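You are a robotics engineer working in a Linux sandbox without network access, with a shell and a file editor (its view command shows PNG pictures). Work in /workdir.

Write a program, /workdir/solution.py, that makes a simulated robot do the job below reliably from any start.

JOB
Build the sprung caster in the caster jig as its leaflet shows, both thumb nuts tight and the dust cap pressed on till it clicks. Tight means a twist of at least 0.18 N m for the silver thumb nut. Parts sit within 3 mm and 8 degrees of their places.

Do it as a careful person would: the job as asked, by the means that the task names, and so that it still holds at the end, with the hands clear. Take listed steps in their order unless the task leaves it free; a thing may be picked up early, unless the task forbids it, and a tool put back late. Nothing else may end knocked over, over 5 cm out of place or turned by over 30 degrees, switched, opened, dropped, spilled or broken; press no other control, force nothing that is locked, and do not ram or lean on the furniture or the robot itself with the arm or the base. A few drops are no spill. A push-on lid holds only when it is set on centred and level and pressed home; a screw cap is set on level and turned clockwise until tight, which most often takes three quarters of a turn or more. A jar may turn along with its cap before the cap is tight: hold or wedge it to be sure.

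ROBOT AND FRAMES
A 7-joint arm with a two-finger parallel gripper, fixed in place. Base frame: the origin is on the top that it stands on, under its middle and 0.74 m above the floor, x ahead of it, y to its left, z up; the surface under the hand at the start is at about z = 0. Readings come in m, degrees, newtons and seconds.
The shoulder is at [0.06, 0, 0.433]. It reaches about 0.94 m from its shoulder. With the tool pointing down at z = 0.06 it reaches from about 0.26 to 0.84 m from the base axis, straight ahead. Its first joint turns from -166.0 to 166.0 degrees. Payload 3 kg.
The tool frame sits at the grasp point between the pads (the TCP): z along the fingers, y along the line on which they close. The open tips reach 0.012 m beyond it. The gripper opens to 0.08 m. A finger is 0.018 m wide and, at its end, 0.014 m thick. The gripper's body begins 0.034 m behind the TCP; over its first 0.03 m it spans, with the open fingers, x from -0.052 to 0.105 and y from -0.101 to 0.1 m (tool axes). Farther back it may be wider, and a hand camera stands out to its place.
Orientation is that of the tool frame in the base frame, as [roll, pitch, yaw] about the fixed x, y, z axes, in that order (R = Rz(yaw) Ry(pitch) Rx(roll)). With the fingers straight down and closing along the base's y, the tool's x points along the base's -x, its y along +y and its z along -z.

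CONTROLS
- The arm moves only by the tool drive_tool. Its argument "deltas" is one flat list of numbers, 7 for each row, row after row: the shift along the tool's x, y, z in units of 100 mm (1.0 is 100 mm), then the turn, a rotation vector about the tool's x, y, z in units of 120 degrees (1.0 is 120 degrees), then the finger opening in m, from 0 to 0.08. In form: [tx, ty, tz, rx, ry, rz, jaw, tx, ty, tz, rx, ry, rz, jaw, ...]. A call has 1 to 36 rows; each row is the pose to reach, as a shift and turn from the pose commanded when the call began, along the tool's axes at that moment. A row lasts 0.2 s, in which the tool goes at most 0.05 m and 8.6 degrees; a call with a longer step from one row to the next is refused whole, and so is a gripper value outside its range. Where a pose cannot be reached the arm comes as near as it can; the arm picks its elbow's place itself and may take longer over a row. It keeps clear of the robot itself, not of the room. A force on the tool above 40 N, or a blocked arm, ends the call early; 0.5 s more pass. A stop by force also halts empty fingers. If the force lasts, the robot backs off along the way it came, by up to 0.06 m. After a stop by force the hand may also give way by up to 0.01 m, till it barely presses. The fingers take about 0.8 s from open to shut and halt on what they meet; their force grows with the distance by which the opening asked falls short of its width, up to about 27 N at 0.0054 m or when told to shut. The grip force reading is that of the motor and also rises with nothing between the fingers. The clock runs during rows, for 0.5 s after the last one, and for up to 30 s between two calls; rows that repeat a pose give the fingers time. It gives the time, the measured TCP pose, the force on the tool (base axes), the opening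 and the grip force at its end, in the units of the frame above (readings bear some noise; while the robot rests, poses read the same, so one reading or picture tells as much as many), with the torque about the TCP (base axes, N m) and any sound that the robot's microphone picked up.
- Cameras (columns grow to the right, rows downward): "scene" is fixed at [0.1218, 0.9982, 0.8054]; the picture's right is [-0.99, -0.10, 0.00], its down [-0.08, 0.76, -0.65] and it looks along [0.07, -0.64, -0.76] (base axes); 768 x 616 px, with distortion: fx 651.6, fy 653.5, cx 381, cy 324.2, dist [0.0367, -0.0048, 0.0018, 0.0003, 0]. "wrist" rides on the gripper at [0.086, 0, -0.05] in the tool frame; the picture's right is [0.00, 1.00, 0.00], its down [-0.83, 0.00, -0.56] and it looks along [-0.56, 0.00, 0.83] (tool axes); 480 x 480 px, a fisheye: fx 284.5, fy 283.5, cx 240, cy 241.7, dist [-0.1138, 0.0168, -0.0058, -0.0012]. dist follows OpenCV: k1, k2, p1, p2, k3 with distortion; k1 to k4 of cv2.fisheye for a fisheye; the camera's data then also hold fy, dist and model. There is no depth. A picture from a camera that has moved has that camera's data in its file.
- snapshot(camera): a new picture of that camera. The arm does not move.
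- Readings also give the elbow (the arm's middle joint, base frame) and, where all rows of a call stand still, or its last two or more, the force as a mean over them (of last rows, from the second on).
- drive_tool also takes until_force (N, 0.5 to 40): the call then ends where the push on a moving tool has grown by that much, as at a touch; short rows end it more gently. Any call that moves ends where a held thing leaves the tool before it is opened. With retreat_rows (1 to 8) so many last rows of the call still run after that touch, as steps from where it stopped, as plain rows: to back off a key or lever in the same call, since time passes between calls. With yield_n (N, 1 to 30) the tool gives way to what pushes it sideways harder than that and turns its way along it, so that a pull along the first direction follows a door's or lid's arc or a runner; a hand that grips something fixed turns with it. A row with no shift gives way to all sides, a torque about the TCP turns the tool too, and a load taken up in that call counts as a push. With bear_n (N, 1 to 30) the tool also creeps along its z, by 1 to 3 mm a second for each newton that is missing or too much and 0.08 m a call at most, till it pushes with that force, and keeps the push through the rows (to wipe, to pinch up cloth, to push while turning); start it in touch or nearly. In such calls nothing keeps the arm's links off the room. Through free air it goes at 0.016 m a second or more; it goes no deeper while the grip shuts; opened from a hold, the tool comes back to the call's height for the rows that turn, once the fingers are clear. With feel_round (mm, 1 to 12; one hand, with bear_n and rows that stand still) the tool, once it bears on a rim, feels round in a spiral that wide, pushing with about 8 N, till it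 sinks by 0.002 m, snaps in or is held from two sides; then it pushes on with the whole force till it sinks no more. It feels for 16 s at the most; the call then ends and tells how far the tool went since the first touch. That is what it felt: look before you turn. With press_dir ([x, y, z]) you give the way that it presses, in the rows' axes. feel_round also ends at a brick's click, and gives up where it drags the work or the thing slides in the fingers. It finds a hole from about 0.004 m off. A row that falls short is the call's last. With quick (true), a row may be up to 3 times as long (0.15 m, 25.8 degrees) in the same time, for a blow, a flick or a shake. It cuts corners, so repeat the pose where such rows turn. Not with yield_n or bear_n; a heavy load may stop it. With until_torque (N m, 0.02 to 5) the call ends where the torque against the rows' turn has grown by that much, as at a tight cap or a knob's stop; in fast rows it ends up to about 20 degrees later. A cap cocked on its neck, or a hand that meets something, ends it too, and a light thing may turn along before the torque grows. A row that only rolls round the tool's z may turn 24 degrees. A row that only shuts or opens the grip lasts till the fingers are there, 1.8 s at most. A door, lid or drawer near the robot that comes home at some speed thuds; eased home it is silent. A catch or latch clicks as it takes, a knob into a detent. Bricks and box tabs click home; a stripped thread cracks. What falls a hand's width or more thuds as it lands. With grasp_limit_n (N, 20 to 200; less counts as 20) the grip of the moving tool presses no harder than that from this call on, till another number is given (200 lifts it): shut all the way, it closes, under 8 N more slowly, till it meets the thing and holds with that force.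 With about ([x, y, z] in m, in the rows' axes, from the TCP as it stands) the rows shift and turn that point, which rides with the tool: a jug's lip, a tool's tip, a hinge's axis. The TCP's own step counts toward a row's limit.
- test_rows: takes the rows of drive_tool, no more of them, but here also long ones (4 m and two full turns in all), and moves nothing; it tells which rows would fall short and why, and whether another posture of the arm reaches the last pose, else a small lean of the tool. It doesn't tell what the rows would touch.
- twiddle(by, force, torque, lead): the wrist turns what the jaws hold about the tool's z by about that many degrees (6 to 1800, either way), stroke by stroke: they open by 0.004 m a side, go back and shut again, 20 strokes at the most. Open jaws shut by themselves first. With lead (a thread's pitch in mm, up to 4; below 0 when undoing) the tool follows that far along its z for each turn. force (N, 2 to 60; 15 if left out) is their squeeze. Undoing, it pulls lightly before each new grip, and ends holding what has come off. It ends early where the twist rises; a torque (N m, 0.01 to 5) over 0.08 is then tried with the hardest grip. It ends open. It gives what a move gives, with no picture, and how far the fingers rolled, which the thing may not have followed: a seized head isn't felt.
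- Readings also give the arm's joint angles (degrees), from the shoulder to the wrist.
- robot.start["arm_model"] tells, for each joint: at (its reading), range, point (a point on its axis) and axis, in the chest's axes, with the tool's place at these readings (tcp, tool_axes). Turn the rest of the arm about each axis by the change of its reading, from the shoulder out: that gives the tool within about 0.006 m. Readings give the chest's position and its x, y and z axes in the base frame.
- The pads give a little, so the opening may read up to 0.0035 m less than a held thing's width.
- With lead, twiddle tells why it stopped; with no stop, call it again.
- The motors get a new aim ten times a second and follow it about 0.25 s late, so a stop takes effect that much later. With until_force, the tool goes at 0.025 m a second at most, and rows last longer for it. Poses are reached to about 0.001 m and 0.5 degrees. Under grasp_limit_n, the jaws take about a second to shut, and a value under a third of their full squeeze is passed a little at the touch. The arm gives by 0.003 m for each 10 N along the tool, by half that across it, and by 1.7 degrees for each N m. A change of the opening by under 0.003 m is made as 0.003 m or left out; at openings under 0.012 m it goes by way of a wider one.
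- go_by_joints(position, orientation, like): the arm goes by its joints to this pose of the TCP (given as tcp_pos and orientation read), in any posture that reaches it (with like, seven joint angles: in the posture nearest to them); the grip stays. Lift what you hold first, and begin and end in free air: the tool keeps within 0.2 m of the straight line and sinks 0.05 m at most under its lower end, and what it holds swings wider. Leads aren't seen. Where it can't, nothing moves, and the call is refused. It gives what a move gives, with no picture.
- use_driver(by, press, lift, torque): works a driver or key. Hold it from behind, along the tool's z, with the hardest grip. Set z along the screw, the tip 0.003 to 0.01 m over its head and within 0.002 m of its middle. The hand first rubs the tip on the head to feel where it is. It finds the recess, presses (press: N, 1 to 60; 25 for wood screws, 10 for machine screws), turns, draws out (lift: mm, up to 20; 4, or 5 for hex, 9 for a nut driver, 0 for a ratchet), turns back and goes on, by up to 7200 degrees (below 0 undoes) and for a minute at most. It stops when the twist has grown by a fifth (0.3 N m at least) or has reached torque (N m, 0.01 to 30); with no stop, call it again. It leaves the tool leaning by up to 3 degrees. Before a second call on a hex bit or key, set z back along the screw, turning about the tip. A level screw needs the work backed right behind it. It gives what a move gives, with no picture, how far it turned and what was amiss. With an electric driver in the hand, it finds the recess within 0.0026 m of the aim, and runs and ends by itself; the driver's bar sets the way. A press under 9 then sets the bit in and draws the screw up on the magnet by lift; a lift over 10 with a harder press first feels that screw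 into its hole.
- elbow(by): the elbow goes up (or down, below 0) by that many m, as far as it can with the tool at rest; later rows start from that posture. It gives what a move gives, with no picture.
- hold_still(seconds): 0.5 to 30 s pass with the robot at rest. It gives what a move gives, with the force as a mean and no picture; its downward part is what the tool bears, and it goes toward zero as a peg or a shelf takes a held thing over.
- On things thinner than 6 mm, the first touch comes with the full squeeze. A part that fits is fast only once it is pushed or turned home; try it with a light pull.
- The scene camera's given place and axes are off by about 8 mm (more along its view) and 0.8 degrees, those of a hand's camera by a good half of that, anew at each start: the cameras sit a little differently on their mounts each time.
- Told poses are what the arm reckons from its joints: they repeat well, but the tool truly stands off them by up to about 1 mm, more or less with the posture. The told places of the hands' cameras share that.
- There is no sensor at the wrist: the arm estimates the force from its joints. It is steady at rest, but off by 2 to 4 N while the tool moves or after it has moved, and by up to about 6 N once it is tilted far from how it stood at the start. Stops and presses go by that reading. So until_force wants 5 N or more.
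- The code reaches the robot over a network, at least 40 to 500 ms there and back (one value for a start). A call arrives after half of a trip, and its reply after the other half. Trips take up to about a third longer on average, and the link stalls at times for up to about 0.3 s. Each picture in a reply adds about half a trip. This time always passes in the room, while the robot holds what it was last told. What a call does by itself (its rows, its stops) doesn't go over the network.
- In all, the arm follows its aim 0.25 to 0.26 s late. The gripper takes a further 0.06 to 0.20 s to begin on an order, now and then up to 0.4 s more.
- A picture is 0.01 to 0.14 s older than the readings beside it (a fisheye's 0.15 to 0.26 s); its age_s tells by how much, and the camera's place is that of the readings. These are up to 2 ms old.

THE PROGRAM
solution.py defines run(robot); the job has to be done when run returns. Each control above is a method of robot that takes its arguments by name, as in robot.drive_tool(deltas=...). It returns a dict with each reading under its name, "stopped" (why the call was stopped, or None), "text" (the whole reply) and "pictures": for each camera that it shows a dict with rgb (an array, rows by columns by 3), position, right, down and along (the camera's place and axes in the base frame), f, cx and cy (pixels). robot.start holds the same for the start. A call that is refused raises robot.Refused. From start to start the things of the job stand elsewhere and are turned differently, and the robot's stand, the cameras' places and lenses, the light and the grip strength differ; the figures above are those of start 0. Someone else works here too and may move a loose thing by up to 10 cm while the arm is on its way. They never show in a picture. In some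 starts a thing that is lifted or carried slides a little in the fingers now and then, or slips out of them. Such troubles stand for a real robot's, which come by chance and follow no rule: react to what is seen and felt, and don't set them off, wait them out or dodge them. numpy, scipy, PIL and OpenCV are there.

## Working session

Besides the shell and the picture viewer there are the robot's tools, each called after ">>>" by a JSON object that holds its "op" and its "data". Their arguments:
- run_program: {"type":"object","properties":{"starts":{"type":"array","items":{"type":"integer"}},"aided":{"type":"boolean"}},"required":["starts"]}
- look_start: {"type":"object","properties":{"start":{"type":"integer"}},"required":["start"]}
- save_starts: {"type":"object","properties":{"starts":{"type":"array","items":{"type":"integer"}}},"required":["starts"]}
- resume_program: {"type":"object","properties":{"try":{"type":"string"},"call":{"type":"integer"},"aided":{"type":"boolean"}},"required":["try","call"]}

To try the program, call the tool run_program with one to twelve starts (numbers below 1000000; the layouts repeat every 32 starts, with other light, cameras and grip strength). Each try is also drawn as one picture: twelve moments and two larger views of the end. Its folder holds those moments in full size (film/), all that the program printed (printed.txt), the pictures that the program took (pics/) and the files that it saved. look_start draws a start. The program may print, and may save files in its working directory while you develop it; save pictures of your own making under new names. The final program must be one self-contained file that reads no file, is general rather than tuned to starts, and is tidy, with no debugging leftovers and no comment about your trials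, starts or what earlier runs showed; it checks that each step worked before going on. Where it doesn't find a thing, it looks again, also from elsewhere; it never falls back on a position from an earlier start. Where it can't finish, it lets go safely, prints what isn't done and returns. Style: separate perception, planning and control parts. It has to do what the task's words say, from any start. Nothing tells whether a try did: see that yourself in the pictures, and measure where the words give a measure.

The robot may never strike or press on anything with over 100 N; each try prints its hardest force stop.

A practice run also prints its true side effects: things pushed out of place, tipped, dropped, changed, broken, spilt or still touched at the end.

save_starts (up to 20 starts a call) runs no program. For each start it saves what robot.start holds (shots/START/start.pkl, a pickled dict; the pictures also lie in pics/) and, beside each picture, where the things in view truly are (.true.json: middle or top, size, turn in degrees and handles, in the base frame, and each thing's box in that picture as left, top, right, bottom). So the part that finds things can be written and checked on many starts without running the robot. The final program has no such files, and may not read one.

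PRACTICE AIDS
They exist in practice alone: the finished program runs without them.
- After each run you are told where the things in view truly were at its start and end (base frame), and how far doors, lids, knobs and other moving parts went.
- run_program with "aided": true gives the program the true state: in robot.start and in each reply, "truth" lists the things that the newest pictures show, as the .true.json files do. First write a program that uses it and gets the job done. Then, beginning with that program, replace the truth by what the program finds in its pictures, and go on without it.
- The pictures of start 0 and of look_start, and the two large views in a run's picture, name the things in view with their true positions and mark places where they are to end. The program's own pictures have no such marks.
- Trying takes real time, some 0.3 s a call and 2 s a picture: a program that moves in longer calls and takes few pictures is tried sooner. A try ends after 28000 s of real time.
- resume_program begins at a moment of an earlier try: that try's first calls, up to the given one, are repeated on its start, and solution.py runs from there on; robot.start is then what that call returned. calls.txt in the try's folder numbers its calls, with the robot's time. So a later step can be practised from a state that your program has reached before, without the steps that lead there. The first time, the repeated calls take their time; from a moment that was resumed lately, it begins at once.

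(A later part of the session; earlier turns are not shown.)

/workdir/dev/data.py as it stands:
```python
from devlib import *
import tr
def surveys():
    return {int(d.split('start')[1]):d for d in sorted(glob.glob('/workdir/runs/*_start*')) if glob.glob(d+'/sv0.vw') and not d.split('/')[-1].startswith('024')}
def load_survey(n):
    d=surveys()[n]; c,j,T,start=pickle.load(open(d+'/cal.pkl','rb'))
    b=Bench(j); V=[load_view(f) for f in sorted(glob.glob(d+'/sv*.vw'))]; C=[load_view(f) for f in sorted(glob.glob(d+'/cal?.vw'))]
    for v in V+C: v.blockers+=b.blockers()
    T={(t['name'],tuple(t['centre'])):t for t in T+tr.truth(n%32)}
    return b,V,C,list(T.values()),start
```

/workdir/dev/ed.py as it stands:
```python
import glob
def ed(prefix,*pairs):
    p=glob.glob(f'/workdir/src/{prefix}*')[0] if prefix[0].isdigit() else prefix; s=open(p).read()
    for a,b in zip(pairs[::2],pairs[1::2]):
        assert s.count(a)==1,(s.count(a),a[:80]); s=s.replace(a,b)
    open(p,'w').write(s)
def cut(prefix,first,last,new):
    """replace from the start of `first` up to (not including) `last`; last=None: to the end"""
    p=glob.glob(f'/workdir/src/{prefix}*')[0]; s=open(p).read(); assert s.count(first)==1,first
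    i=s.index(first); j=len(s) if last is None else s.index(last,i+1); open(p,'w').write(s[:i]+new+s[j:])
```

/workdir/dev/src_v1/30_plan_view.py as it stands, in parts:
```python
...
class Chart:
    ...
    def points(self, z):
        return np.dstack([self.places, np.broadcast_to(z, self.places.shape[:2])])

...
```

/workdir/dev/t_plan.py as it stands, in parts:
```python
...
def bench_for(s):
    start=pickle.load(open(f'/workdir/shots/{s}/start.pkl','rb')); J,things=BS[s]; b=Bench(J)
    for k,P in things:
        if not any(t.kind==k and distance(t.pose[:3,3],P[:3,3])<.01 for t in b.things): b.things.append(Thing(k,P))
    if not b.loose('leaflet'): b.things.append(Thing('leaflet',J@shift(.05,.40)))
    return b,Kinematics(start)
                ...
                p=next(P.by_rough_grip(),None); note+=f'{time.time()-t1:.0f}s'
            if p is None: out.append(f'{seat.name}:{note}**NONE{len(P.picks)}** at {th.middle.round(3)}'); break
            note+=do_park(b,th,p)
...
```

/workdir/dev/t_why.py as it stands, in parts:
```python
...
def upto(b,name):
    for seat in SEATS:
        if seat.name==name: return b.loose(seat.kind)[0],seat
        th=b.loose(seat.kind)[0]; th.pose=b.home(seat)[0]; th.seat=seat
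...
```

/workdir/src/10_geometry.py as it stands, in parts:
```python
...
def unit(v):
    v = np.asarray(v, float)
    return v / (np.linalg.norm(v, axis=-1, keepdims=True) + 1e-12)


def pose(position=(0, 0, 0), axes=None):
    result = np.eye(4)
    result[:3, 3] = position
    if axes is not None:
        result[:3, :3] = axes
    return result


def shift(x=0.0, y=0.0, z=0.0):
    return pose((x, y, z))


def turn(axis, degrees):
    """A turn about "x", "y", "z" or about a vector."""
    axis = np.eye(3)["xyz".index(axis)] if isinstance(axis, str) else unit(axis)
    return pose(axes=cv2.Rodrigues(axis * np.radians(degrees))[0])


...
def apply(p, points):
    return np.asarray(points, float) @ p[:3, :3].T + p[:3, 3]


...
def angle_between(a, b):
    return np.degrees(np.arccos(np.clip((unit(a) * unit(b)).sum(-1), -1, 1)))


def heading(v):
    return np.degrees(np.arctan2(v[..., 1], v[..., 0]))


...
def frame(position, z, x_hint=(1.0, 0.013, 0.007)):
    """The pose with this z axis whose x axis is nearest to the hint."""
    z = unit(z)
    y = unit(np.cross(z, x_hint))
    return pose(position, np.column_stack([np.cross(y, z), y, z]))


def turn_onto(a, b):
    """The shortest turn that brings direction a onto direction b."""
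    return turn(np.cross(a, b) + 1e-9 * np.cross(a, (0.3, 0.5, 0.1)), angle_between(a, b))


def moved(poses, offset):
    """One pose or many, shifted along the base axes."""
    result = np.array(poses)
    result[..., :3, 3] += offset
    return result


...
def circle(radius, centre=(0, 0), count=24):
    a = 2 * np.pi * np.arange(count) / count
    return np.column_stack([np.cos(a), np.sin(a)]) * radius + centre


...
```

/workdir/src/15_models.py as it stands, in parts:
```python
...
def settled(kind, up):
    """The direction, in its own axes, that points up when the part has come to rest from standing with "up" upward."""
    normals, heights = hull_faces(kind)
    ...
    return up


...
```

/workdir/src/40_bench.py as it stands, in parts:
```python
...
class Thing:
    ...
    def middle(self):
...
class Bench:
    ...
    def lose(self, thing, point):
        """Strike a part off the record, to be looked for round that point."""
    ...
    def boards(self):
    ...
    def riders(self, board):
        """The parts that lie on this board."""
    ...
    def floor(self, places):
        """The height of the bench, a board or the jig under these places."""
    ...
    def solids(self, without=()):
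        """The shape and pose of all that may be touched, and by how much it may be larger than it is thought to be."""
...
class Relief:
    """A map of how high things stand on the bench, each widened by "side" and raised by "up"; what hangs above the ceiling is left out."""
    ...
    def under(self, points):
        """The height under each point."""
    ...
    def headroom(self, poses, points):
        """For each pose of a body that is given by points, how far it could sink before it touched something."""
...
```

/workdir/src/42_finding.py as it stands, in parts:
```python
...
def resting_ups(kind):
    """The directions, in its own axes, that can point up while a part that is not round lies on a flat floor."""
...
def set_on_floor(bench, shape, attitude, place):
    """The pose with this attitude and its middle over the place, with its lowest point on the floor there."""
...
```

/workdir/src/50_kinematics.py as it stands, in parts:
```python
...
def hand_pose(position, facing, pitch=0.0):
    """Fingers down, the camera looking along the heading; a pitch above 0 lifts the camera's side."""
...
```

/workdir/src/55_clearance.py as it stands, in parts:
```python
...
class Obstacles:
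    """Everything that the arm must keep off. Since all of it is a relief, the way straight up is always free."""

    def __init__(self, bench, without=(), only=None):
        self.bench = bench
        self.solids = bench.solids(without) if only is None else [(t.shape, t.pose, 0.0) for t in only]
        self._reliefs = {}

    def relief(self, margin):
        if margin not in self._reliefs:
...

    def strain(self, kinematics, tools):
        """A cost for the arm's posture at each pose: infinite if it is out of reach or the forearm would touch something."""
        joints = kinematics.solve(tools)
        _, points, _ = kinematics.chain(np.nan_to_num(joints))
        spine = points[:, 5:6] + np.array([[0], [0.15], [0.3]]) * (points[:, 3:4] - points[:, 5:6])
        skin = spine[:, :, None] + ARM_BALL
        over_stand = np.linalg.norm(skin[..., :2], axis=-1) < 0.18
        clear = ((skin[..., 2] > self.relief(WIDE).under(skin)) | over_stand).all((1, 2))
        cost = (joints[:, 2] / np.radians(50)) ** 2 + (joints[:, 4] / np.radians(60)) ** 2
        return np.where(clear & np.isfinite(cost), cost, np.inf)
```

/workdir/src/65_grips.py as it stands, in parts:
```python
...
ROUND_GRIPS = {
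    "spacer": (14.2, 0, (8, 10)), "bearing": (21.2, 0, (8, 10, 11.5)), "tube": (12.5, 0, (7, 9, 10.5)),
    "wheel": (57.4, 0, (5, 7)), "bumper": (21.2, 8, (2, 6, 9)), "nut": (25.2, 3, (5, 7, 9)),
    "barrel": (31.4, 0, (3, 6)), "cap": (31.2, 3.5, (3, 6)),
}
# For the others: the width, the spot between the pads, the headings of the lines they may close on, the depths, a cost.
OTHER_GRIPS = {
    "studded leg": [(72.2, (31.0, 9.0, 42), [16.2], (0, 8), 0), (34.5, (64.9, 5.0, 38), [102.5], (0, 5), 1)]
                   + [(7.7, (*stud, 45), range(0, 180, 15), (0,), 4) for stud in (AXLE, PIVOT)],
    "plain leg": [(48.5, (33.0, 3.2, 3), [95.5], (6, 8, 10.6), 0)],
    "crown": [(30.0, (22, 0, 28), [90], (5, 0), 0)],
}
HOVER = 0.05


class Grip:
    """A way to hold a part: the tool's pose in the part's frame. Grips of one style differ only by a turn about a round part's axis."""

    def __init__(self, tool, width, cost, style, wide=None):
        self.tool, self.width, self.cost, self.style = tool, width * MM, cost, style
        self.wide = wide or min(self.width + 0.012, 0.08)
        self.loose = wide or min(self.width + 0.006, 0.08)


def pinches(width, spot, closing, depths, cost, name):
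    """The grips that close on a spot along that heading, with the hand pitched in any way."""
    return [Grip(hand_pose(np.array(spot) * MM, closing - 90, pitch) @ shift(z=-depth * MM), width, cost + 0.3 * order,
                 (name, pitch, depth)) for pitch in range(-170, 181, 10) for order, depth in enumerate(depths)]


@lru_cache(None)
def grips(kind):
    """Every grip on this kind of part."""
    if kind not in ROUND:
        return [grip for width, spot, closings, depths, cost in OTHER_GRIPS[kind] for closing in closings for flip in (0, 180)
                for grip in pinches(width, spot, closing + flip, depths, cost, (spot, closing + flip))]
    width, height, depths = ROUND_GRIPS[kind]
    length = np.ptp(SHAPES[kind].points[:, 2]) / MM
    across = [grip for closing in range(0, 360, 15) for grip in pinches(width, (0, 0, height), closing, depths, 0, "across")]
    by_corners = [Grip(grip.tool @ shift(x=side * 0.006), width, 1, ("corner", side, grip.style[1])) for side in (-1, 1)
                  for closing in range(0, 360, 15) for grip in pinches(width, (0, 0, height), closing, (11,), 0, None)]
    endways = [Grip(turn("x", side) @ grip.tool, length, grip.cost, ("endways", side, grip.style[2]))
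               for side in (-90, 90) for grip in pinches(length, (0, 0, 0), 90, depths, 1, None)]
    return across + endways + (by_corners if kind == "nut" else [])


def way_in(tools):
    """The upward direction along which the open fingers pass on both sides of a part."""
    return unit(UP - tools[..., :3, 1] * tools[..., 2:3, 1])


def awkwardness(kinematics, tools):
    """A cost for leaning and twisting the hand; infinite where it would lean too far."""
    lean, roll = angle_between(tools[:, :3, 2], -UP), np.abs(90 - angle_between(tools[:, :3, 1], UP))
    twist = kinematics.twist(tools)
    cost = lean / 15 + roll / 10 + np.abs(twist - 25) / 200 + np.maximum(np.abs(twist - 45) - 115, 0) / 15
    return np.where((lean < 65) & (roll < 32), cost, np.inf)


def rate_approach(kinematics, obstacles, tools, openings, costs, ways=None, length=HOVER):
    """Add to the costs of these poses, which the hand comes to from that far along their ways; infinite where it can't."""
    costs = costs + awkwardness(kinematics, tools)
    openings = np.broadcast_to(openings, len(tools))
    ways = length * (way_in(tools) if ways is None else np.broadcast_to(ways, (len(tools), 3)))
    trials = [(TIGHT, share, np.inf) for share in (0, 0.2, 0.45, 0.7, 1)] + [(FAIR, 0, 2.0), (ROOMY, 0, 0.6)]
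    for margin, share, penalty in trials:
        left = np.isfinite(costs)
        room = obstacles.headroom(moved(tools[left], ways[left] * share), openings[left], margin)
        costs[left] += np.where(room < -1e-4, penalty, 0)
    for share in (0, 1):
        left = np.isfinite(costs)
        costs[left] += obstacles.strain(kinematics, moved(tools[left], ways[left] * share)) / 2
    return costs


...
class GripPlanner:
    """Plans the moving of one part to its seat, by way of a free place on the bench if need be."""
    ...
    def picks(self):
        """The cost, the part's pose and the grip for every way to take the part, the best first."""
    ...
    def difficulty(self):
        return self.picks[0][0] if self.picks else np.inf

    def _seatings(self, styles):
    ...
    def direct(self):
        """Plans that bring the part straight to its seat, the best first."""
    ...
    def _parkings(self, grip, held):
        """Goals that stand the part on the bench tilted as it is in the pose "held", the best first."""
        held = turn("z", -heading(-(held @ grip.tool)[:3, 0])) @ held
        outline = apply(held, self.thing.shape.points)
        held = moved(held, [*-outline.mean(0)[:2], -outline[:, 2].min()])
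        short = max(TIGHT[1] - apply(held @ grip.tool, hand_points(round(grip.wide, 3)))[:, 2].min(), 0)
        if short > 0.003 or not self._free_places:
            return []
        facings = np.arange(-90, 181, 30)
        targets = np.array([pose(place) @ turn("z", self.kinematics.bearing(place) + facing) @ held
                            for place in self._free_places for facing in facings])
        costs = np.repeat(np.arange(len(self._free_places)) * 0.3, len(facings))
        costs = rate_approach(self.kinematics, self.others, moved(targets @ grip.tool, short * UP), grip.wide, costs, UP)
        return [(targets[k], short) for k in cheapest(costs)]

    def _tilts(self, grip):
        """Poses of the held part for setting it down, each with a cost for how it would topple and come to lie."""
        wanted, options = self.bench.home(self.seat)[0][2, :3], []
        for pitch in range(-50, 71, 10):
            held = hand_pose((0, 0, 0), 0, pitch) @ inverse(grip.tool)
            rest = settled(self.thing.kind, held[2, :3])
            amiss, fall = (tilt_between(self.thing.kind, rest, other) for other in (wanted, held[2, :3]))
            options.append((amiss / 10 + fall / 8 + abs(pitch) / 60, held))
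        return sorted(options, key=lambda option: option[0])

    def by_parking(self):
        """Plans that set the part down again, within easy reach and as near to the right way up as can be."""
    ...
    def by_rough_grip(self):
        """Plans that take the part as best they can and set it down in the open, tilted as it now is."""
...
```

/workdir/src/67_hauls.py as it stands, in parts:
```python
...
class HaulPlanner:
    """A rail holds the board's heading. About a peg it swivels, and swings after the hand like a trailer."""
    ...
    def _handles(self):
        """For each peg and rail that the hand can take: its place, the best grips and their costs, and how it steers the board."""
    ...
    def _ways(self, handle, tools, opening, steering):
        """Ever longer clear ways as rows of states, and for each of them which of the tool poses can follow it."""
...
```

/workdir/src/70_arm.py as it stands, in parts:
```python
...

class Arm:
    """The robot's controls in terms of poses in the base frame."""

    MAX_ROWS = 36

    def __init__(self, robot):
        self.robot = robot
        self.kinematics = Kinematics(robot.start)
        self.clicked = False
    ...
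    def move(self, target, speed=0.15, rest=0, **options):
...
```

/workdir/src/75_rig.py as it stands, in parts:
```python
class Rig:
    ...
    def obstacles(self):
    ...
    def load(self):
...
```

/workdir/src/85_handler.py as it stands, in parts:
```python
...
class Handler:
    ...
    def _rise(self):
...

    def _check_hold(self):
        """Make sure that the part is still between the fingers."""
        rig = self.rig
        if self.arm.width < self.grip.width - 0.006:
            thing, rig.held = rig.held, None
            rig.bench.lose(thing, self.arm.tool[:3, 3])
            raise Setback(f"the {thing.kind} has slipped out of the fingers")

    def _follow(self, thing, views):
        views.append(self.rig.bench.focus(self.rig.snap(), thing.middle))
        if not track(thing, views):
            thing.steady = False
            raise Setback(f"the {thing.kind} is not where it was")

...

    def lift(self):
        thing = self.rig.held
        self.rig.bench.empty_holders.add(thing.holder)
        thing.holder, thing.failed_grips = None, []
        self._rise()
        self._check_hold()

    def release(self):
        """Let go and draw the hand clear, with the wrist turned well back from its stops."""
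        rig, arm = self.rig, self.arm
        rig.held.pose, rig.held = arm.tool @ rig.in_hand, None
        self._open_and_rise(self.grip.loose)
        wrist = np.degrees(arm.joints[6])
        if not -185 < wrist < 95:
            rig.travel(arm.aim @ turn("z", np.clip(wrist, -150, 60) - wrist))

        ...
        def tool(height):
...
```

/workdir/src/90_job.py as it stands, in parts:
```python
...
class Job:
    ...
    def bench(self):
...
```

```bash
cd /workdir/runs; grep -c 'track_assembly.*T' 04*/log.txt 039*/log.txt | tr '\n' ' '; echo; grep 'track_assembly.*F' 04[01]*/log.txt 039*/log.txt | grep -v -e start213 -e start201 | cut -c1-120 | head -30; echo; grep -h 'gap_in_seat' 04[01]*/log.txt | grep -v 'v[0-9]*,' | awk '{for(i=1;i<=NF;i++) if($i ~ /^s0/) s=$i; n=$4; if($5 !~ /^v/) n=$4"_"$5; print n, substr(s,2)}' | sort | awk '{a[$1]=a[$1]" "$2} END{for(k in a) print k, a[k]}'; cat ../dev/t_why.py; grep '^30' ../dev/plan2.txt
```

```text
040_start193/log.txt:22 040_start195/log.txt:22 040_start196/log.txt:20 040_start200/log.txt:22 040_start210/log.txt:22 040_start216/log.txt:22 041_start197/log.txt:16 041_start201/log.txt:1 041_start213/log.txt:14 041_start214/log.txt:28 041_start218/log.txt:28 041_start220/log.txt:26 039_start161/log.txt:12 039_start163/log.txt:11 039_start164/log.txt:10 039_start168/log.txt:13 039_start178/log.txt:11 039_start184/log.txt:6 
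040_start200/log.txt:[577 t948] track_assembly v577 d[0. 0. 0.] r[ 0.  0. -0.] F 
040_start200/log.txt:[584 t960] track_assembly v584 d[0. 0. 0.] r[ 0.  0. -0.] F 
040_start200/log.txt:[593 t973] track_assembly v593 d[-2.2 -0.3 -0. ] r[-0.   0.  -0.2] TF 
040_start200/log.txt:[619 t1019] track_assembly v619 d[ 1.6 -1.2 -0.2] r[0.  0.  0.2] TF 
040_start200/log.txt:[699 t1163] track_assembly v699 d[0. 0. 0.] r[0. 0. 0.] FF 
040_start200/log.txt:[758 t1266] track_assembly v758 d[0. 0. 0.] r[0. 0. 0.] FF 
040_start200/log.txt:[765 t1277] track_assembly v765 d[0. 0. 0.] r[0. 0. 0.] FF 
040_start200/log.txt:[771 t1286] track_assembly v771 d[0. 0. 0.] r[0. 0. 0.] FF 
040_start200/log.txt:[777 t1296] track_assembly v777 d[0. 0. 0.] r[0. 0. 0.] FF 
040_start200/log.txt:[783 t1305] track_assembly v783 d[0. 0. 0.] r[0. 0. 0.] FF 
040_start200/log.txt:[789 t1314] track_assembly v789 d[0. 0. 0.] r[0. 0. 0.] FF 
040_start200/log.txt:[795 t1324] track_assembly v795 d[0. 0. 0.] r[0. 0. 0.] FF 
040_start200/log.txt:[801 t1333] track_assembly v801 d[0. 0. 0.] r[0. 0. 0.] FF 
040_start200/log.txt:[807 t1343] track_assembly v807 d[0. 0. 0.] r[0. 0. 0.] FF 
040_start200/log.txt:[813 t1353] track_assembly v813 d[0. 0. 0.] r[0. 0. 0.] FF 
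040_start210/log.txt:[405 t568] track_assembly v405 d[0. 0. 0.] r[ 0. -0.  0.] F 
040_start210/log.txt:[411 t575] track_assembly v411 d[0. 0. 0.] r[ 0. -0.  0.] F 
040_start210/log.txt:[415 t579] track_assembly v415 d[-0.5  0.6 -0. ] r[ 0.1 -0.   0.9] TF 
040_start210/log.txt:[441 t612] track_assembly v441 d[-4.2  4.6 -0.2] r[0.  0.  0.2] TF 
040_start210/log.txt:[530 t733] track_assembly v530 d[0. 0. 0.] r[-0. -0.  0.] FF 
040_start210/log.txt:[542 t751] track_assembly v542 d[0. 0. 0.] r[-0. -0.  0.] FF 
040_start210/log.txt:[650 t907] track_assembly v650 d[0. 0. 0.] r[-0. -0.  0.] FF 
040_start210/log.txt:[728 t1022] track_assembly v728 d[0. 0. 0.] r[-0. -0.  0.] FF 

crown  0.34 0.55 0.62 0.72 0.73 0.73 0.73 0.74 0.76 0.76 0.78
upper_bearing  0.41 0.44 0.46 0.47 0.49 0.56 0.57 0.61 0.63 0.66 0.68
barrel  0.36 0.40 0.54 0.55 0.73
lower_bearing  0.55 0.61 0.61 0.65 0.66 0.66 0.66 0.67 0.70 0.70 0.73
wheel  0.62 0.65 0.67 0.71 0.71 0.71 0.73 0.74 0.75 0.75 0.77
dust_cap  0.54 0.58 0.88
studded_leg  0.66 0.74 0.74 0.76 0.76 0.76 0.78 0.78 0.79 0.80 0.80 0.82
lower_spacer  0.26 0.57 0.59 0.59 0.64 0.64 0.64 0.68 0.68 0.71 0.74 0.77
bumper  0.17 0.20 0.21 0.23 0.29 0.74 0.81 0.82 0.83 0.83 0.84 0.86 0.86 0.87 0.88
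upper_spacer  0.40 0.48 0.50 0.53 0.59 0.60 0.64 0.66 0.67 0.70 0.77
pivot_nut  0.20 0.23 0.26 0.45 0.50 0.51 0.53 0.59 0.76 0.76
axle_nut  0.45 0.54 0.56 0.59 0.62 0.65 0.68 0.70 0.76
crush_tube  0.45 0.54 0.56 0.56 0.57 0.58 0.60 0.65 0.66 0.67 0.68
plain_leg  0.70 0.77 0.80 0.80 0.81 0.82 0.83 0.85 0.86
from t_plan import *
def upto(b,name):
    for seat in SEATS:
        if seat.name==name: return b.loose(seat.kind)[0],seat
        th=b.loose(seat.kind)[0]; th.pose=b.home(seat)[0]; th.seat=seat
def name(shape): return next((k for k,v in SHAPES.items() if v is shape),{id(FIXTURE_SHAPE):'fixture',id(WALL_SHAPE):'wall',id(STAND_SHAPE):'stand'}.get(id(shape)))
def culprit(b,tool,opening):
    R=Relief(b.jig,b.solids(),*TIGHT); q=hand_points(round(opening,3)); P=apply(tool,q); k=(P[:,2]-R.under(P)).argmin(); best=(0,'floor')
    for s in b.solids():
        h=Relief(b.jig,[s],*TIGHT).under(P[k])
        if h>best[0]+1e-4 and h>.0016: best=(h,name(s[0]))
    return best[1],(q[k]*1000).round().astype(int).tolist(),(P[k]*1000).round().astype(int).tolist()
if __name__=='__main__':
  for a in sys.argv[1:]:
    s,nm=a.split(':'); b,kin=bench_for(int(s)); th,seat=upto(b,next(x.name for x in SEATS if x.name.startswith(nm)))
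    O=Obstacles(b); opts=[(w,g) for w in alike_poses(th.kind,th.pose) for g in grips(th.kind)]
    T=np.array([w@g.tool for w,g in opts]); ok=np.isfinite(awkwardness(kin,T)); opts=[o for o,k in zip(opts,ok) if k]; T=T[ok]
    room=O.headroom(T,[g.wide for _,g in opts],TIGHT); ik=np.isfinite(kin.solve(T)[:,0]); ik2=np.isfinite(kin.solve(moved(T,way_in(T)*HOVER))[:,0]); st=np.isfinite(O.strain(kin,T))
    print(f'{a}: at {th.middle.round(3)} jig{apply(inverse(b.jig),th.middle)[:2].round(3)} r{distance(th.middle[:2],kin.shoulder[:2]):.3f} n{len(T)} free{(room>-1e-4).sum()} ik{ik.sum()} both{(ik&(room>-1e-4)).sum()} +hover{(ik&ik2&(room>-1e-4)).sum()} +arm{(st&(room>-1e-4)).sum()}')
    seen=set()
    for k in sorted(np.flatnonzero(ik&ik2),key=lambda k:-room[k]):
        c=culprit(b,T[k],opts[k][1].wide)
        if c[0] in seen: continue
        seen.add(c[0]); print(f'    {sty(opts[k][1])} twist{kin.twist(T[k]):.0f} room{room[k]*1000:.1f} {c}')
        if len(seen)>1 or room[k]<-.01: break
30 crown:park(p40d5,t0)p0d5 c0.6; plain leg:0s**NONE0** at [0.17  0.206 0.021]; axle nut:park(p10d5,t0)p0d5 c0.6 5s
```

>>> {"op": "look_start", "data": {"start": 30}}

```text
clock: 0.0
tcp_pos: [0.5173, 0.2139, 0.3174]
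orientation: [-180.0, 0.0, 180.0]
wrist_force: [0.0, 0.0, 0.0]
moment: [0.0, 0.0, 0.0]
gripper_width: 0.0801
gripper_force: 0.0
joint angles: [24.7, 1.9, 0.4, 134.6, 0.0, 43.5, 25.1]
elbow: [0.144, 0.039, 0.746]
chest position: [0.0, -0.0001, 0.433]
chest axes: [[1.0, -0.0004, 0.0], [0.0004, 1.0, 0.0], [0.0, 0.0, 1.0]]
pictures: runs/042_start30/pics/000_scene.png, runs/042_start30/pics/000_wrist.png
```

View /workdir/runs/042_start30/pics/000_scene.png

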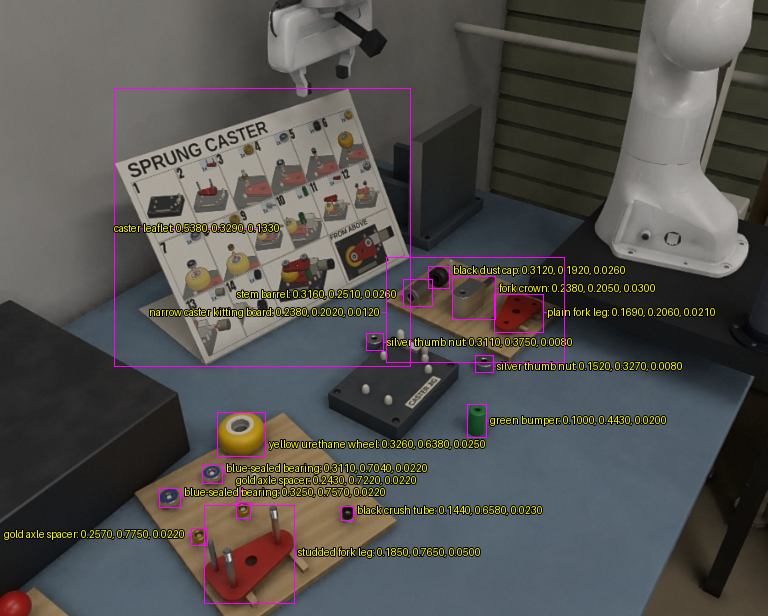

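```bash
cd /workdir/dev; python t_why.py 30:plain; python - <<'E'
from t_why import *
b,kin=bench_for(30); th,seat=upto(b,'plain leg')
# top view of relief
R=Relief(b.jig,b.solids())
xs=np.arange(-.2,.9,.001); ys=np.arange(.7,-.3,-.001)
P=np.stack([*np.meshgrid(xs,ys),np.zeros((len(ys),len(xs)))],-1)
H=R.under(P); im=cv2.applyColorMap(np.clip(np.sqrt(H/.12)*255,0,255).astype(np.uint8),cv2.COLORMAP_VIRIDIS)
for x in np.arange(-.2,.9,.1): cv2.putText(im,f'{x:.1f}',(int((x+.2)*1000),990),0,.4,(255,255,255))
for y in np.arange(-.3,.7,.1): cv2.putText(im,f'{y:.1f}',(0,int((.7-y)*1000)),0,.4,(255,255,255))
cv2.imwrite('v.png',im)
for B in b.boards():
    if th in b.riders(B):
        H=HaulPlanner(kin,b,B); print(B.pose[:3,3],heading(B.pose[:3,0]))
        for h,g,c,s in H._handles(): print(h.round(3),len(g),c[:3].round(1),s, [w.shape for w,u in H._ways(h,B.pose@np.array([x.tool for x in g]),g[0].wide,s)])
E
```

```text
30:plain: at [0.17  0.206 0.021] jig[ 0.238 -0.057] r0.234 n78 free0 ik45 both0 +hover0 +arm0
    p-10d10.6 twist209 room-89.5 ('stand', [9, -44, 12], [122, 213, 18])
[0.2378 0.2012 0.    ] -94.0
[0.323 0.133 0.012] 12 [0.7 0.8 0.9] 4.1865010051145 [(16, 2, 3), (57, 3, 3), (68, 4, 3), (70, 5, 3), (47, 6, 3), (32, 7, 3), (16, 8, 3), (18, 9, 3), (6, 10, 3)]
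```

View /workdir/dev/v.png

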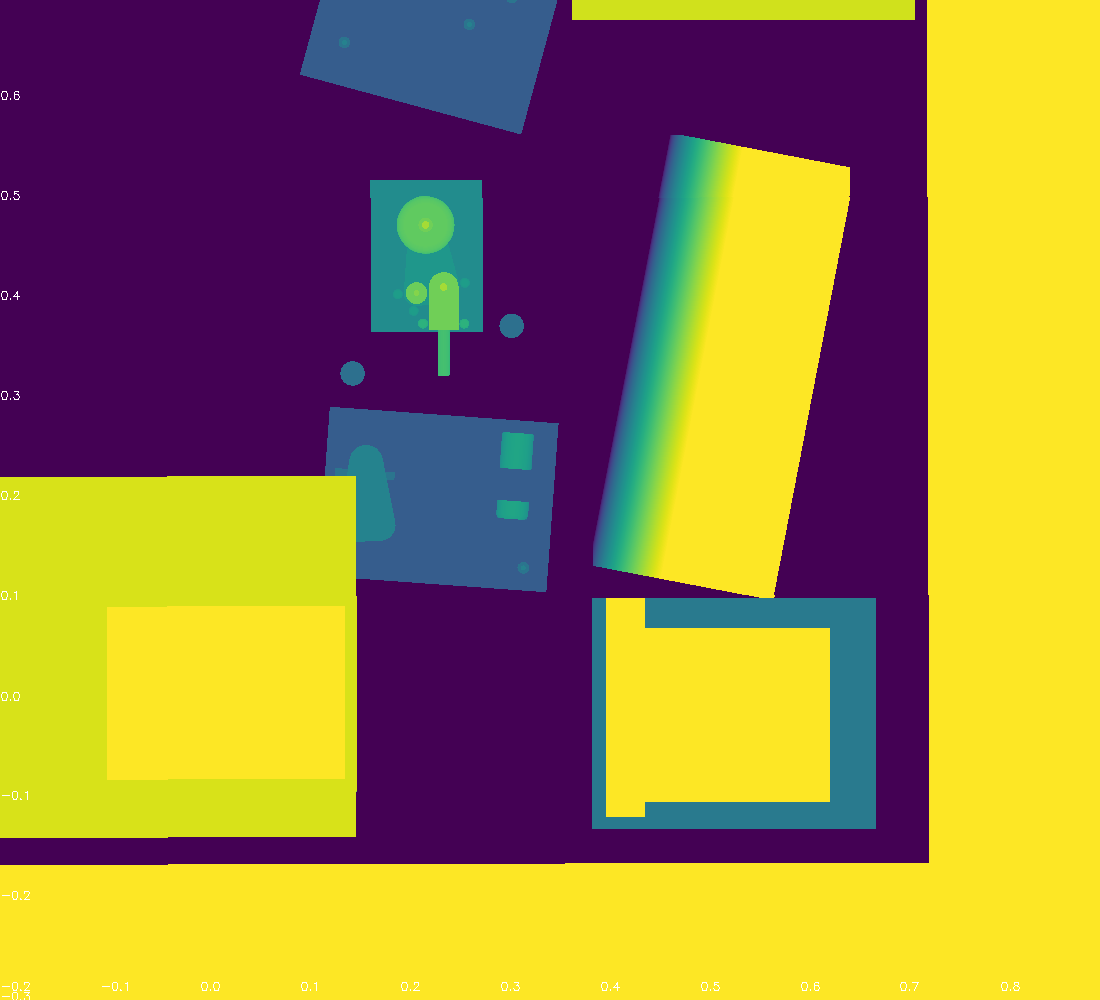

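```bash
cd /workdir/dev
python - <<'E'
from ed import *
cut('65','# For the others: the width','HOVER = 0.05','''# For the others: the width, the spot between the pads, the headings of the lines they may close on, the depths, a cost.
PLATE_GRIPS = [(37.15 + 0.344 * x, (x, 0.096 * x, 3), [95.5], (6, 8), abs(x - 33) / 9) for x in (33, 24, 42, 15, 51)]
OTHER_GRIPS = {
    "studded leg": [(72.2, (31.0, 9.0, 42), [16.2], (0, 8), 0), (34.5, (64.9, 5.0, 38), [102.5], (0, 5), 1)]
                   + [(7.7, (*stud, 45), range(0, 180, 15), (0,), 4) for stud in (AXLE, PIVOT)] + [(*PLATE_GRIPS[0][:4], 3)],
    "plain leg": PLATE_GRIPS + [(*grip[:3], (10.6,), grip[4] + 2) for grip in PLATE_GRIPS],
    "crown": [(30.0, (22, 0, 28), [90], (5, 0), 0), (57.8, (14, 0, 36), [0], (5, 0, 9), 2)],
}
''')
cut('65','@lru_cache(None)\ndef grips','def way_in','''def by_corners(width, spot, closings, inset, cost):
    """The grips that take a spot near the floor between the pads' corners, that far (mm) in from their side and end."""
    return [Grip(grip.tool @ shift(x=side * (9.3 - inset[0]) * MM), width, cost, ("corner", side, *grip.style))
            for side in (-1, 1) for closing in closings for grip in pinches(width, spot, closing, (12 - inset[1],), 0, spot)]


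@lru_cache(None)
def grips(kind):
    """Every grip on this kind of part."""
    if kind not in ROUND:
        found = [grip for width, spot, closings, depths, cost in OTHER_GRIPS[kind] for closing in closings for flip in (0, 180)
                 for grip in pinches(width, spot, closing + flip, depths, cost, (spot, closing + flip))]
        for width, spot, (closing,), _, cost in PLATE_GRIPS[:3] if kind == "plain leg" else ():
            for flip in (0, 180):
                found += by_corners(width - 2, spot, [closing + flip], (1.3, 0.5), cost + 4)
        return found
    width, height, depths = ROUND_GRIPS[kind]
    length = np.ptp(SHAPES[kind].points[:, 2]) / MM
    across = [grip for closing in range(0, 360, 15) for grip in pinches(width, (0, 0, height), closing, depths, 0, "across")]
    endways = [Grip(turn("x", side) @ grip.tool, length, grip.cost, ("endways", side, grip.style[2]))
               for side in (-90, 90) for grip in pinches(length, (0, 0, 0), 90, depths, 1, None)]
    return across + endways + (by_corners(width, (0, 0, height), range(0, 360, 15), (3.3, 1), 1) if kind == "nut" else [])


''')
E
sed -n '/def _seatings/,/return seatings/p' ../src/65_grips.py | head -8
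```

```text
    def _seatings(self, styles):
        """For each of these styles of grip, the cost, the grip and the shortfall of every way to seat the part, the best first."""
        home, way = self.bench.home(self.seat)
        options = [grip for grip in grips(self.thing.kind) if grip.style in styles and (home @ grip.tool)[2, 2] < -0.6
                   and (self.thing.kind != "nut" or grip.style[:2] == ("across", 0))]
        if not options:
            return {}
        tools, loose = home @ np.array([grip.tool for grip in options]), [grip.loose for grip in options]
```

```bash
cd /workdir/dev; python - <<'E'
from ed import *
ed('65','def by_corners(width, spot, closings, inset, cost):','def by_corners(width, spot, closings, inset, cost, name):',
 '(12 - inset[1],), 0, spot)]','(12 - inset[1],), 0, name)]',
 '''        for width, spot, (closing,), _, cost in PLATE_GRIPS[:3] if kind == "plain leg" else ():
            for flip in (0, 180):
                found += by_corners(width - 2, spot, [closing + flip], (1.3, 0.5), cost + 4)
''','''        for width, spot, (closing,), _, cost in PLATE_GRIPS[:3] if kind == "plain leg" else ():
            for flip in (0, 180):
                found += by_corners(width - 2, spot, [closing + flip], (1.3, 0.5), cost + 4, (spot, flip))
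''',
 '''    return across + endways + (by_corners(width, (0, 0, height), range(0, 360, 15), (3.3, 1), 1) if kind == "nut" else [])''',
 '''    cornered = by_corners(width, (0, 0, height), range(0, 360, 15), (3.3, 1), 1, None) if kind == "nut" else []
    return across + endways + cornered''',
 '''                   and (self.thing.kind != "nut" or grip.style[:2] == ("across", 0))]''',
 '''                   and grip.style[0] != "corner" and (self.thing.kind != "nut" or grip.style[:2] == ("across", 0))]''',
 '''        return self.picks[0][0] if self.picks else np.inf
''','''        overhung = self.others.overhang(apply(self.thing.pose, self.thing.shape.points))
        return self.picks[0][0] + 3 * overhung if self.picks else np.inf
''')
ed('55','''    def strain(self, kinematics, tools):''','''    def overhang(self, points):
        """Tell whether anything hangs over a part with these points; the points may also come for several of its poses."""
        lower = Relief(self.bench.jig, self.solids, *ROOMY, ceiling=points[..., 2].max())
        return (self.relief(ROOMY).under(points) > lower.under(points)).any(-1)

    def way_out(self, tool, opening, load):
        """The nearest pose of the tool, just clear of the floor, from which its load can rise without catching on anything."""
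        steps = np.vstack([[0, 0]] + [circle(radius, count=16) for radius in (0.01, 0.02, 0.03, 0.045)])
        tools = moved(np.tile(tool, (len(steps), 1, 1)), np.column_stack([steps, np.full(len(steps), 0.005)]))
        points = load @ tool[:3, :3].T + tools[:, None, :3, 3]
        ground = Relief(self.bench.jig, self.solids, *CLOSE, ceiling=points[..., 2].max())
        overhung = self.overhang(points)
        free = ~overhung & (ground.under(points) < points[..., 2]).all(1) & (self.headroom(tools, opening, TIGHT) > 0)
        return tools[free.argmax()] if overhung[0] and free.any() else None

    def strain(self, kinematics, tools):''',
 '''    """Everything that the arm must keep off. Since all of it is a relief, the way straight up is always free."""''',
 '''    """Everything that the arm must keep off. Since all of it is a relief, the hand's way straight up is always free."""''')
ed('70','''class Arm:''','''class Slip(Setback):
    """The part has left the fingers."""


class Impasse(Exception):
    """To go on would do harm."""


class Arm:''')
cut('85','    def _check_hold(self):','    def _follow','''    def _check_hold(self):
        """Make sure that the part is still between the fingers. If not, open them, lest they have closed on something else."""
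        rig = self.rig
        if self.arm.width < self.grip.width - 0.004:
            thing = rig.held
            self.release()
            rig.bench.lose(thing, thing.middle)
            raise Slip(f"the {thing.kind} has slipped out of the fingers")

''')
cut('85','    def lift(self):','    def release','''    def lift(self):
        """Raise the part, by way of a step aside if something hangs over it."""
        rig, arm, thing = self.rig, self.arm, self.rig.held
        rig.bench.empty_holders.add(thing.holder)
        thing.holder, thing.failed_grips = None, []
        aside = rig.obstacles().way_out(arm.aim, rig.opening, rig.load())
        if aside is not None:
            arm.move(moved(arm.aim, (aside - arm.aim)[2, 3] * UP), 0.02)
            arm.move(aside, 0.02, until_force=10)
        self._rise()
        self._check_hold()

''')
E
sed -n '/def _rise/,/def _descend/p' ../src/85_handler.py
cat > t_drop.py <<'E'
"""offline: can the planner recover a part dropped in any attitude?"""
from t_plan import *
from t_why import upto
from collections import Counter
def st(g): return g.style if g.style=='rough' else str(g.style).replace(' ','')
def park(b,th,p):
    T=p.goals[0][0]; th.pose=T@turn_onto(settled(th.kind,T[2,:3]),T[2,:3]); th.pose=set_on_floor(b,th.shape,pose(axes=th.pose[:3,:3]),th.middle)
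    return f'park({st(p.grip)},t{angle_between(T[:3,2],UP):.0f}>{angle_between(th.pose[:3,2],UP):.0f})'
def attempt(b,kin,th,seat):
    note=''
    for k in range(6):
        P=GripPlanner(kin,b,th,seat); d=next(P.direct(),None)
        if d: return True,note+st(d.grip)
        p=next(P.by_parking(),None) or next(P.by_rough_grip(),None)
        if p is None: return False,note+f'NONE{len(P.picks)}'
        note+=park(b,th,p)+' '
    return False,note+'LOOP'
if __name__=='__main__':
  rng=np.random.default_rng(1); N=int(sys.argv[1])
  for name in sys.argv[2:]:
    seat=next(x for x in SEATS if x.name.startswith(name)); kind=seat.kind
    ups=resting_ups(kind) if kind not in ROUND else [settled(kind,unit(u)) for u in ([.01,0,1],[.01,0,-1],[1,0,0])]
    for up in ups:
        res=[]
        for k in range(N):
            s=int(rng.integers(32)); b,kin=bench_for(s); th,seat=upto(b,seat.name)
            while True:
                place=th.middle+(b.jig[:3,3]-th.middle)*rng.uniform()+rng.normal(0,.04,3)
                P=set_on_floor(b,th.shape,turn('z',rng.uniform(0,360))@turn_onto(up,UP),place); pts=apply(P,th.shape.points)
                if (Obstacles(b,(th,)).relief(BARE).under(pts)<pts[:,2]+.0005).all(): break
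            th.pose=P; ok,note=attempt(b,kin,th,seat); res.append(ok)
            if k<1 or not ok: print('   ',s,th.middle.round(2),note[:230],flush=True)
        print(name,np.round(up,2),sum(res),'of',N,flush=True)
E
(time python t_drop.py 4 plain crown > drop1.txt 2>&1 &  time python t_drop.py 3 studded > drop2.txt 2>&1; wait); cat drop1.txt drop2.txt | cut -c1-260
```

```text
    def _rise(self):
        arm = self.arm
        way = way_in(arm.aim)
        arm.move(moved(arm.aim, way * 0.02), 0.04)
        arm.move(moved(arm.aim, way * (HOVER - 0.02)), rest=2)

    def _descend(self, tool, gently):
    15 [0.49 0.48 0.  ] park(('corner',-1,((33,3.168,3),0),180,11.5),t180>180) park((((33,3.168,3),95.5),180,10.6),t180>180) park((((33,3.168,3),95.5),180,10.6),t180>180) park((((33,3.168,3),95.5),180,10.6),t180>180) park((((33,3.168,3),95.5),180,10.6),t
    13 [ 0.38 -0.04  0.  ] NONE0
    19 [0.24 0.23 0.01] NONE0
plain [-0. -0. -1.] 1 of 4
    1 [0.32 0.19 0.  ] park(('corner',1,((24,2.3040000000000003,3),0),10,11.5),t0>0) (((33,3.168,3),275.5),0,10.6)
plain [0. 0. 1.] 4 of 4
    4 [0.34 0.19 0.03] NONE0
    12 [0.73 0.24 0.04] NONE0
    25 [0.38 0.08 0.03] NONE0
    4 [ 0.3  -0.06  0.04] NONE0
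plain [ 0.07  1.   -0.  ] 0 of 4
    31 [ 0.21 -0.08  0.02] NONE0
    30 [0.18 0.28 0.03] NONE0
    17 [0.25 0.18 0.03] NONE0
    20 [ 0.22 -0.11  0.03] NONE0
plain [ 0.26 -0.96  0.  ] 0 of 4
    31 [ 0.38 -0.07  0.05] (((24,2.3040000000000003,3),275.5),50,8)
plain [-0.99 -0.11  0.  ] 4 of 4
    7 [0.4  0.07 0.02] NONE0
    30 [0.23 0.2  0.03] NONE0
    1 [ 0.26 -0.08  0.02] NONE0
crown [ 0.  1. -0.] 1 of 4
    3 [0.45 0.02 0.02] NONE0
    29 [ 0.59 -0.32  0.02] NONE0
    19 [0.26 0.25 0.03] NONE0
    11 [0.34 0.11 0.03] NONE0
crown [-0. -1. -0.] 0 of 4
    8 [0.72 0.17 0.02] (((22,0,28),90),0,5)
crown [0. 0. 1.] 4 of 4
    3 [ 0.4  -0.17  0.03] (((14,0,36),180),40,9)
crown [ 0.  0. -1.] 4 of 4
    1 [0.32 0.2  0.02] park((((22,0,28),90),-40,5),t0>0) (((14,0,36),0),0,9)
crown [-1. -0. -0.] 4 of 4
    15 [0.46 0.12 0.03] (((64.9,5.0,38),282.5),0,0)
studded [0. 0. 1.] 3 of 3
    17 [0.04 0.41 0.03] park((((31.0,9.0,42),16.2),90,8),t30>0) (((64.9,5.0,38),282.5),0,0)
    28 [0.47 0.3  0.04] NONE0
studded [ 0.26 -0.94 -0.21] 2 of 3
    9 [ 0.42 -0.21  0.05] (((62.2,18.1,45),0),-50,0)
studded [ 0.07  0.97 -0.21] 3 of 3
    30 [0.27 0.71 0.05] (((0.0,0.0,45),285),50,0)
studded [-0.97 -0.11 -0.21] 3 of 3
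    4 [0.5  0.3  0.06] (((0.0,0.0,45),240),50,0)
studded [-0.89  0.41 -0.21] 3 of 3
real	0m9.275s
user	0m8.959s
sys	0m0.172s

real	0m18.101s
user	0m17.464s
sys	0m0.466s
```

```bash
cd /workdir/dev; python - <<'E'
from ed import *
cut('65','# For the others: the width','HOVER = 0.05','''# For the others: the width, the spot between the pads, the headings of the lines they may close on, the depths, a cost.
PLATE_GRIPS = [(37.15 + 0.344 * x, (x, 0.096 * x, 3), [95.5], (6, 8), abs(x - 33) / 9) for x in (33, 24, 42, 15, 51)]
OTHER_GRIPS = {
    "studded leg": [(72.2, (31.0, 9.0, 42), [16.2], (0, 8), 0), (34.5, (64.9, 5.0, 38), [102.5], (0, 5), 1)]
                   + [(7.7, (*stud, 45), range(0, 180, 15), (0,), 4) for stud in (AXLE, PIVOT)],
    "plain leg": PLATE_GRIPS + [(*grip[:3], (10.6,), grip[4] + 2) for grip in PLATE_GRIPS],
    "crown": [(30.0, (22, 0, 28), [90], (5, 0), 0)],
}
# These serve only to fetch a part or to turn it over.
MAKESHIFT_GRIPS = {"studded leg": [(*PLATE_GRIPS[0][:4], 3)], "crown": [(57.8, (14, 0, 39), [0], (3, 8), 2)]}
''')
cut('65','class Grip:','def way_in','''class Grip:
    """A way to hold a part: the tool's pose in the part's frame. Grips of one style differ only by a turn about a round part's axis."""

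    def __init__(self, tool, width, cost, style, wide=None):
        self.tool, self.width, self.cost, self.style = tool, width * MM, cost, style
        self.wide = wide or min(self.width + 0.012, 0.08)
        self.loose = wide or min(self.width + 0.006, 0.08)


def pinches(width, spot, closing, depths, cost, name):
    """The grips that close on a spot along that heading, with the hand pitched in any way."""
    return [Grip(hand_pose(np.array(spot) * MM, closing - 90, pitch) @ shift(z=-depth * MM), width, cost + 0.3 * order,
                 (name, pitch, depth)) for pitch in range(-170, 181, 10) for order, depth in enumerate(depths)]


def listed_grips(entries):
    return [grip for width, spot, closings, depths, cost in entries for closing in closings for flip in (0, 180)
            for grip in pinches(width, spot, closing + flip, depths, cost, (spot, closing + flip))]


def by_corners(grips_, aside):
    """The same grips with the hand that many mm to either side, so that the pads' corners reach down to the floor."""
    return [Grip(grip.tool @ shift(x=side * MM), grip.width / MM, grip.cost, (side, *grip.style))
            for side in (-aside, aside) for grip in grips_]


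@lru_cache(None)
def proper_grips(kind):
    if kind not in ROUND:
        return listed_grips(OTHER_GRIPS[kind])
    width, height, depths = ROUND_GRIPS[kind]
    length = np.ptp(SHAPES[kind].points[:, 2]) / MM
    across = [grip for closing in range(0, 360, 15) for grip in pinches(width, (0, 0, height), closing, depths, 0, "across")]
    endways = [Grip(turn("x", side) @ grip.tool, length, grip.cost, ("endways", side, grip.style[2]))
               for side in (-90, 90) for grip in pinches(length, (0, 0, 0), 90, depths, 1, None)]
    return across + endways


@lru_cache(None)
def grips(kind):
    """Every grip on this kind of part."""
    makeshift = listed_grips(MAKESHIFT_GRIPS.get(kind, []))
    if kind == "plain leg":
        makeshift = by_corners(listed_grips([(grip[0] - 2, *grip[1:3], (11.5,), grip[4] + 4) for grip in PLATE_GRIPS]), 8)
    if kind == "nut":
        width, height, _ = ROUND_GRIPS[kind]
        makeshift = by_corners([grip for closing in range(0, 360, 15)
                                for grip in pinches(width, (0, 0, height), closing, (11,), 1, "across")], 6)
    return proper_grips(kind) + makeshift


''')
ed('65','options = [grip for grip in grips(self.thing.kind) if grip.style in styles','options = [grip for grip in proper_grips(self.thing.kind) if grip.style in styles',
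 '''and grip.style[0] != "corner" and (self''','and (self',
 'return np.where((lean < 65) & (roll < 32), cost, np.inf)','return np.where((lean < most_lean) & (roll < 32), cost, np.inf)',
 'def awkwardness(kinematics, tools):','def awkwardness(kinematics, tools, most_lean=65):',
 'ways=None, length=HOVER):','ways=None, length=HOVER, most_lean=65):',
 'costs = costs + awkwardness(kinematics, tools)\n','costs = costs + awkwardness(kinematics, tools, most_lean)\n',
 '''        costs = rate_approach(self.kinematics, self.others, moved(targets @ grip.tool, short * UP), grip.wide, costs, UP)
''','''        tools = moved(targets @ grip.tool, short * UP)
        costs = rate_approach(self.kinematics, self.others, tools, grip.wide, costs, UP, most_lean=85)
''',
 'for pitch in range(-50, 71, 10):','for pitch in range(-60, 81, 10):',
 'abs(pitch) / 60, held','abs(pitch) / 60 + 3 * (abs(pitch - 5) > 60), held')
E
(python t_drop.py 6 plain  > drop1.txt 2>&1 &  python t_drop.py 5 crown axle > drop2.txt 2>&1; wait); cat drop1.txt drop2.txt | cut -c1-260
```

```text
    15 [0.49 0.09 0.  ] park((-8,((42,4.032,3),95.5),150,11.5),t70>0) (((33,3.168,3),95.5),0,10.6)
    13 [ 0.38 -0.04  0.  ] NONE0
    19 [0.24 0.23 0.01] NONE0
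    1 [0.32 0.19 0.  ] park((-8,((51,4.896,3),275.5),180,11.5),t180>180) park((8,((33,3.168,3),275.5),180,11.5),t180>180) park((8,((33,3.168,3),275.5),180,11.5),t180>180) park((8,((33,3.168,3),275.5),180,11.5),t180>180) park((8,((33,3.168,3),275.5),180,
plain [-0. -0. -1.] 3 of 6
    0 [0.28 0.13 0.01] (((24,2.3040000000000003,3),275.5),0,10.6)
    17 [0.25 0.16 0.01] NONE0
    20 [0.4  0.08 0.03] NONE0
plain [0. 0. 1.] 4 of 6
    1 [ 0.17 -0.3   0.04] NONE0
    29 [ 0.64 -0.36  0.04] NONE0
    0 [0.22 0.16 0.03] NONE0
    23 [0.39 0.07 0.05] NONE0
    10 [ 0.39 -0.03  0.04] NONE0
    5 [ 0.7  -0.28  0.03] NONE0
plain [ 0.07  1.   -0.  ] 0 of 6
    10 [0.42 0.02 0.02] NONE0
    31 [0.53 0.08 0.05] NONE0
    17 [0.32 0.23 0.02] NONE0
    16 [0.35 0.1  0.02] NONE0
    21 [ 0.3  -0.    0.02] NONE0
    16 [0.28 0.06 0.03] NONE0
plain [ 0.26 -0.96  0.  ] 0 of 6
    23 [0.47 0.29 0.  ] park((((15,1.44,3),275.5),80,6),t20>0) (((33,3.168,3),275.5),0,10.6)
plain [-0.99 -0.11  0.  ] 6 of 6
    15 [0.46 0.08 0.02] park((((14,0,39),0),50,8),t0>0) (((22,0,28),90),0,5)
crown [ 0.  1. -0.] 5 of 5
    4 [0.27 0.29 0.02] park((((14,0,39),180),60,8),t0>0) (((22,0,28),270),0,5)
crown [-0. -1. -0.] 5 of 5
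    16 [0.48 0.17 0.05] (((22,0,28),270),0,5)
crown [0. 0. 1.] 5 of 5
    14 [0.76 0.25 0.03] (((22,0,28),90),0,5)
crown [ 0.  0. -1.] 5 of 5
    18 [0.08 0.43 0.02] park((((22,0,28),270),60,5),t0>0) (((22,0,28),270),0,5)
crown [-1. -0. -0.] 5 of 5
    22 [0.37 0.22 0.02] ('across',0,5)
axle [ 0. -0.  1.] 5 of 5
    20 [0.36 0.25 0.01] park((-6,'across',140,11),t100>89) park(('across',80,5),t30>0) ('across',0,5)
axle [ 0. -0. -1.] 5 of 5
    29 [ 0.41 -0.3   0.01] park(('across',90,5),t50>50) park(('across',40,5),t0>0) ('across',0,5)
axle [0.99 0.13 0.01] 5 of 5
```

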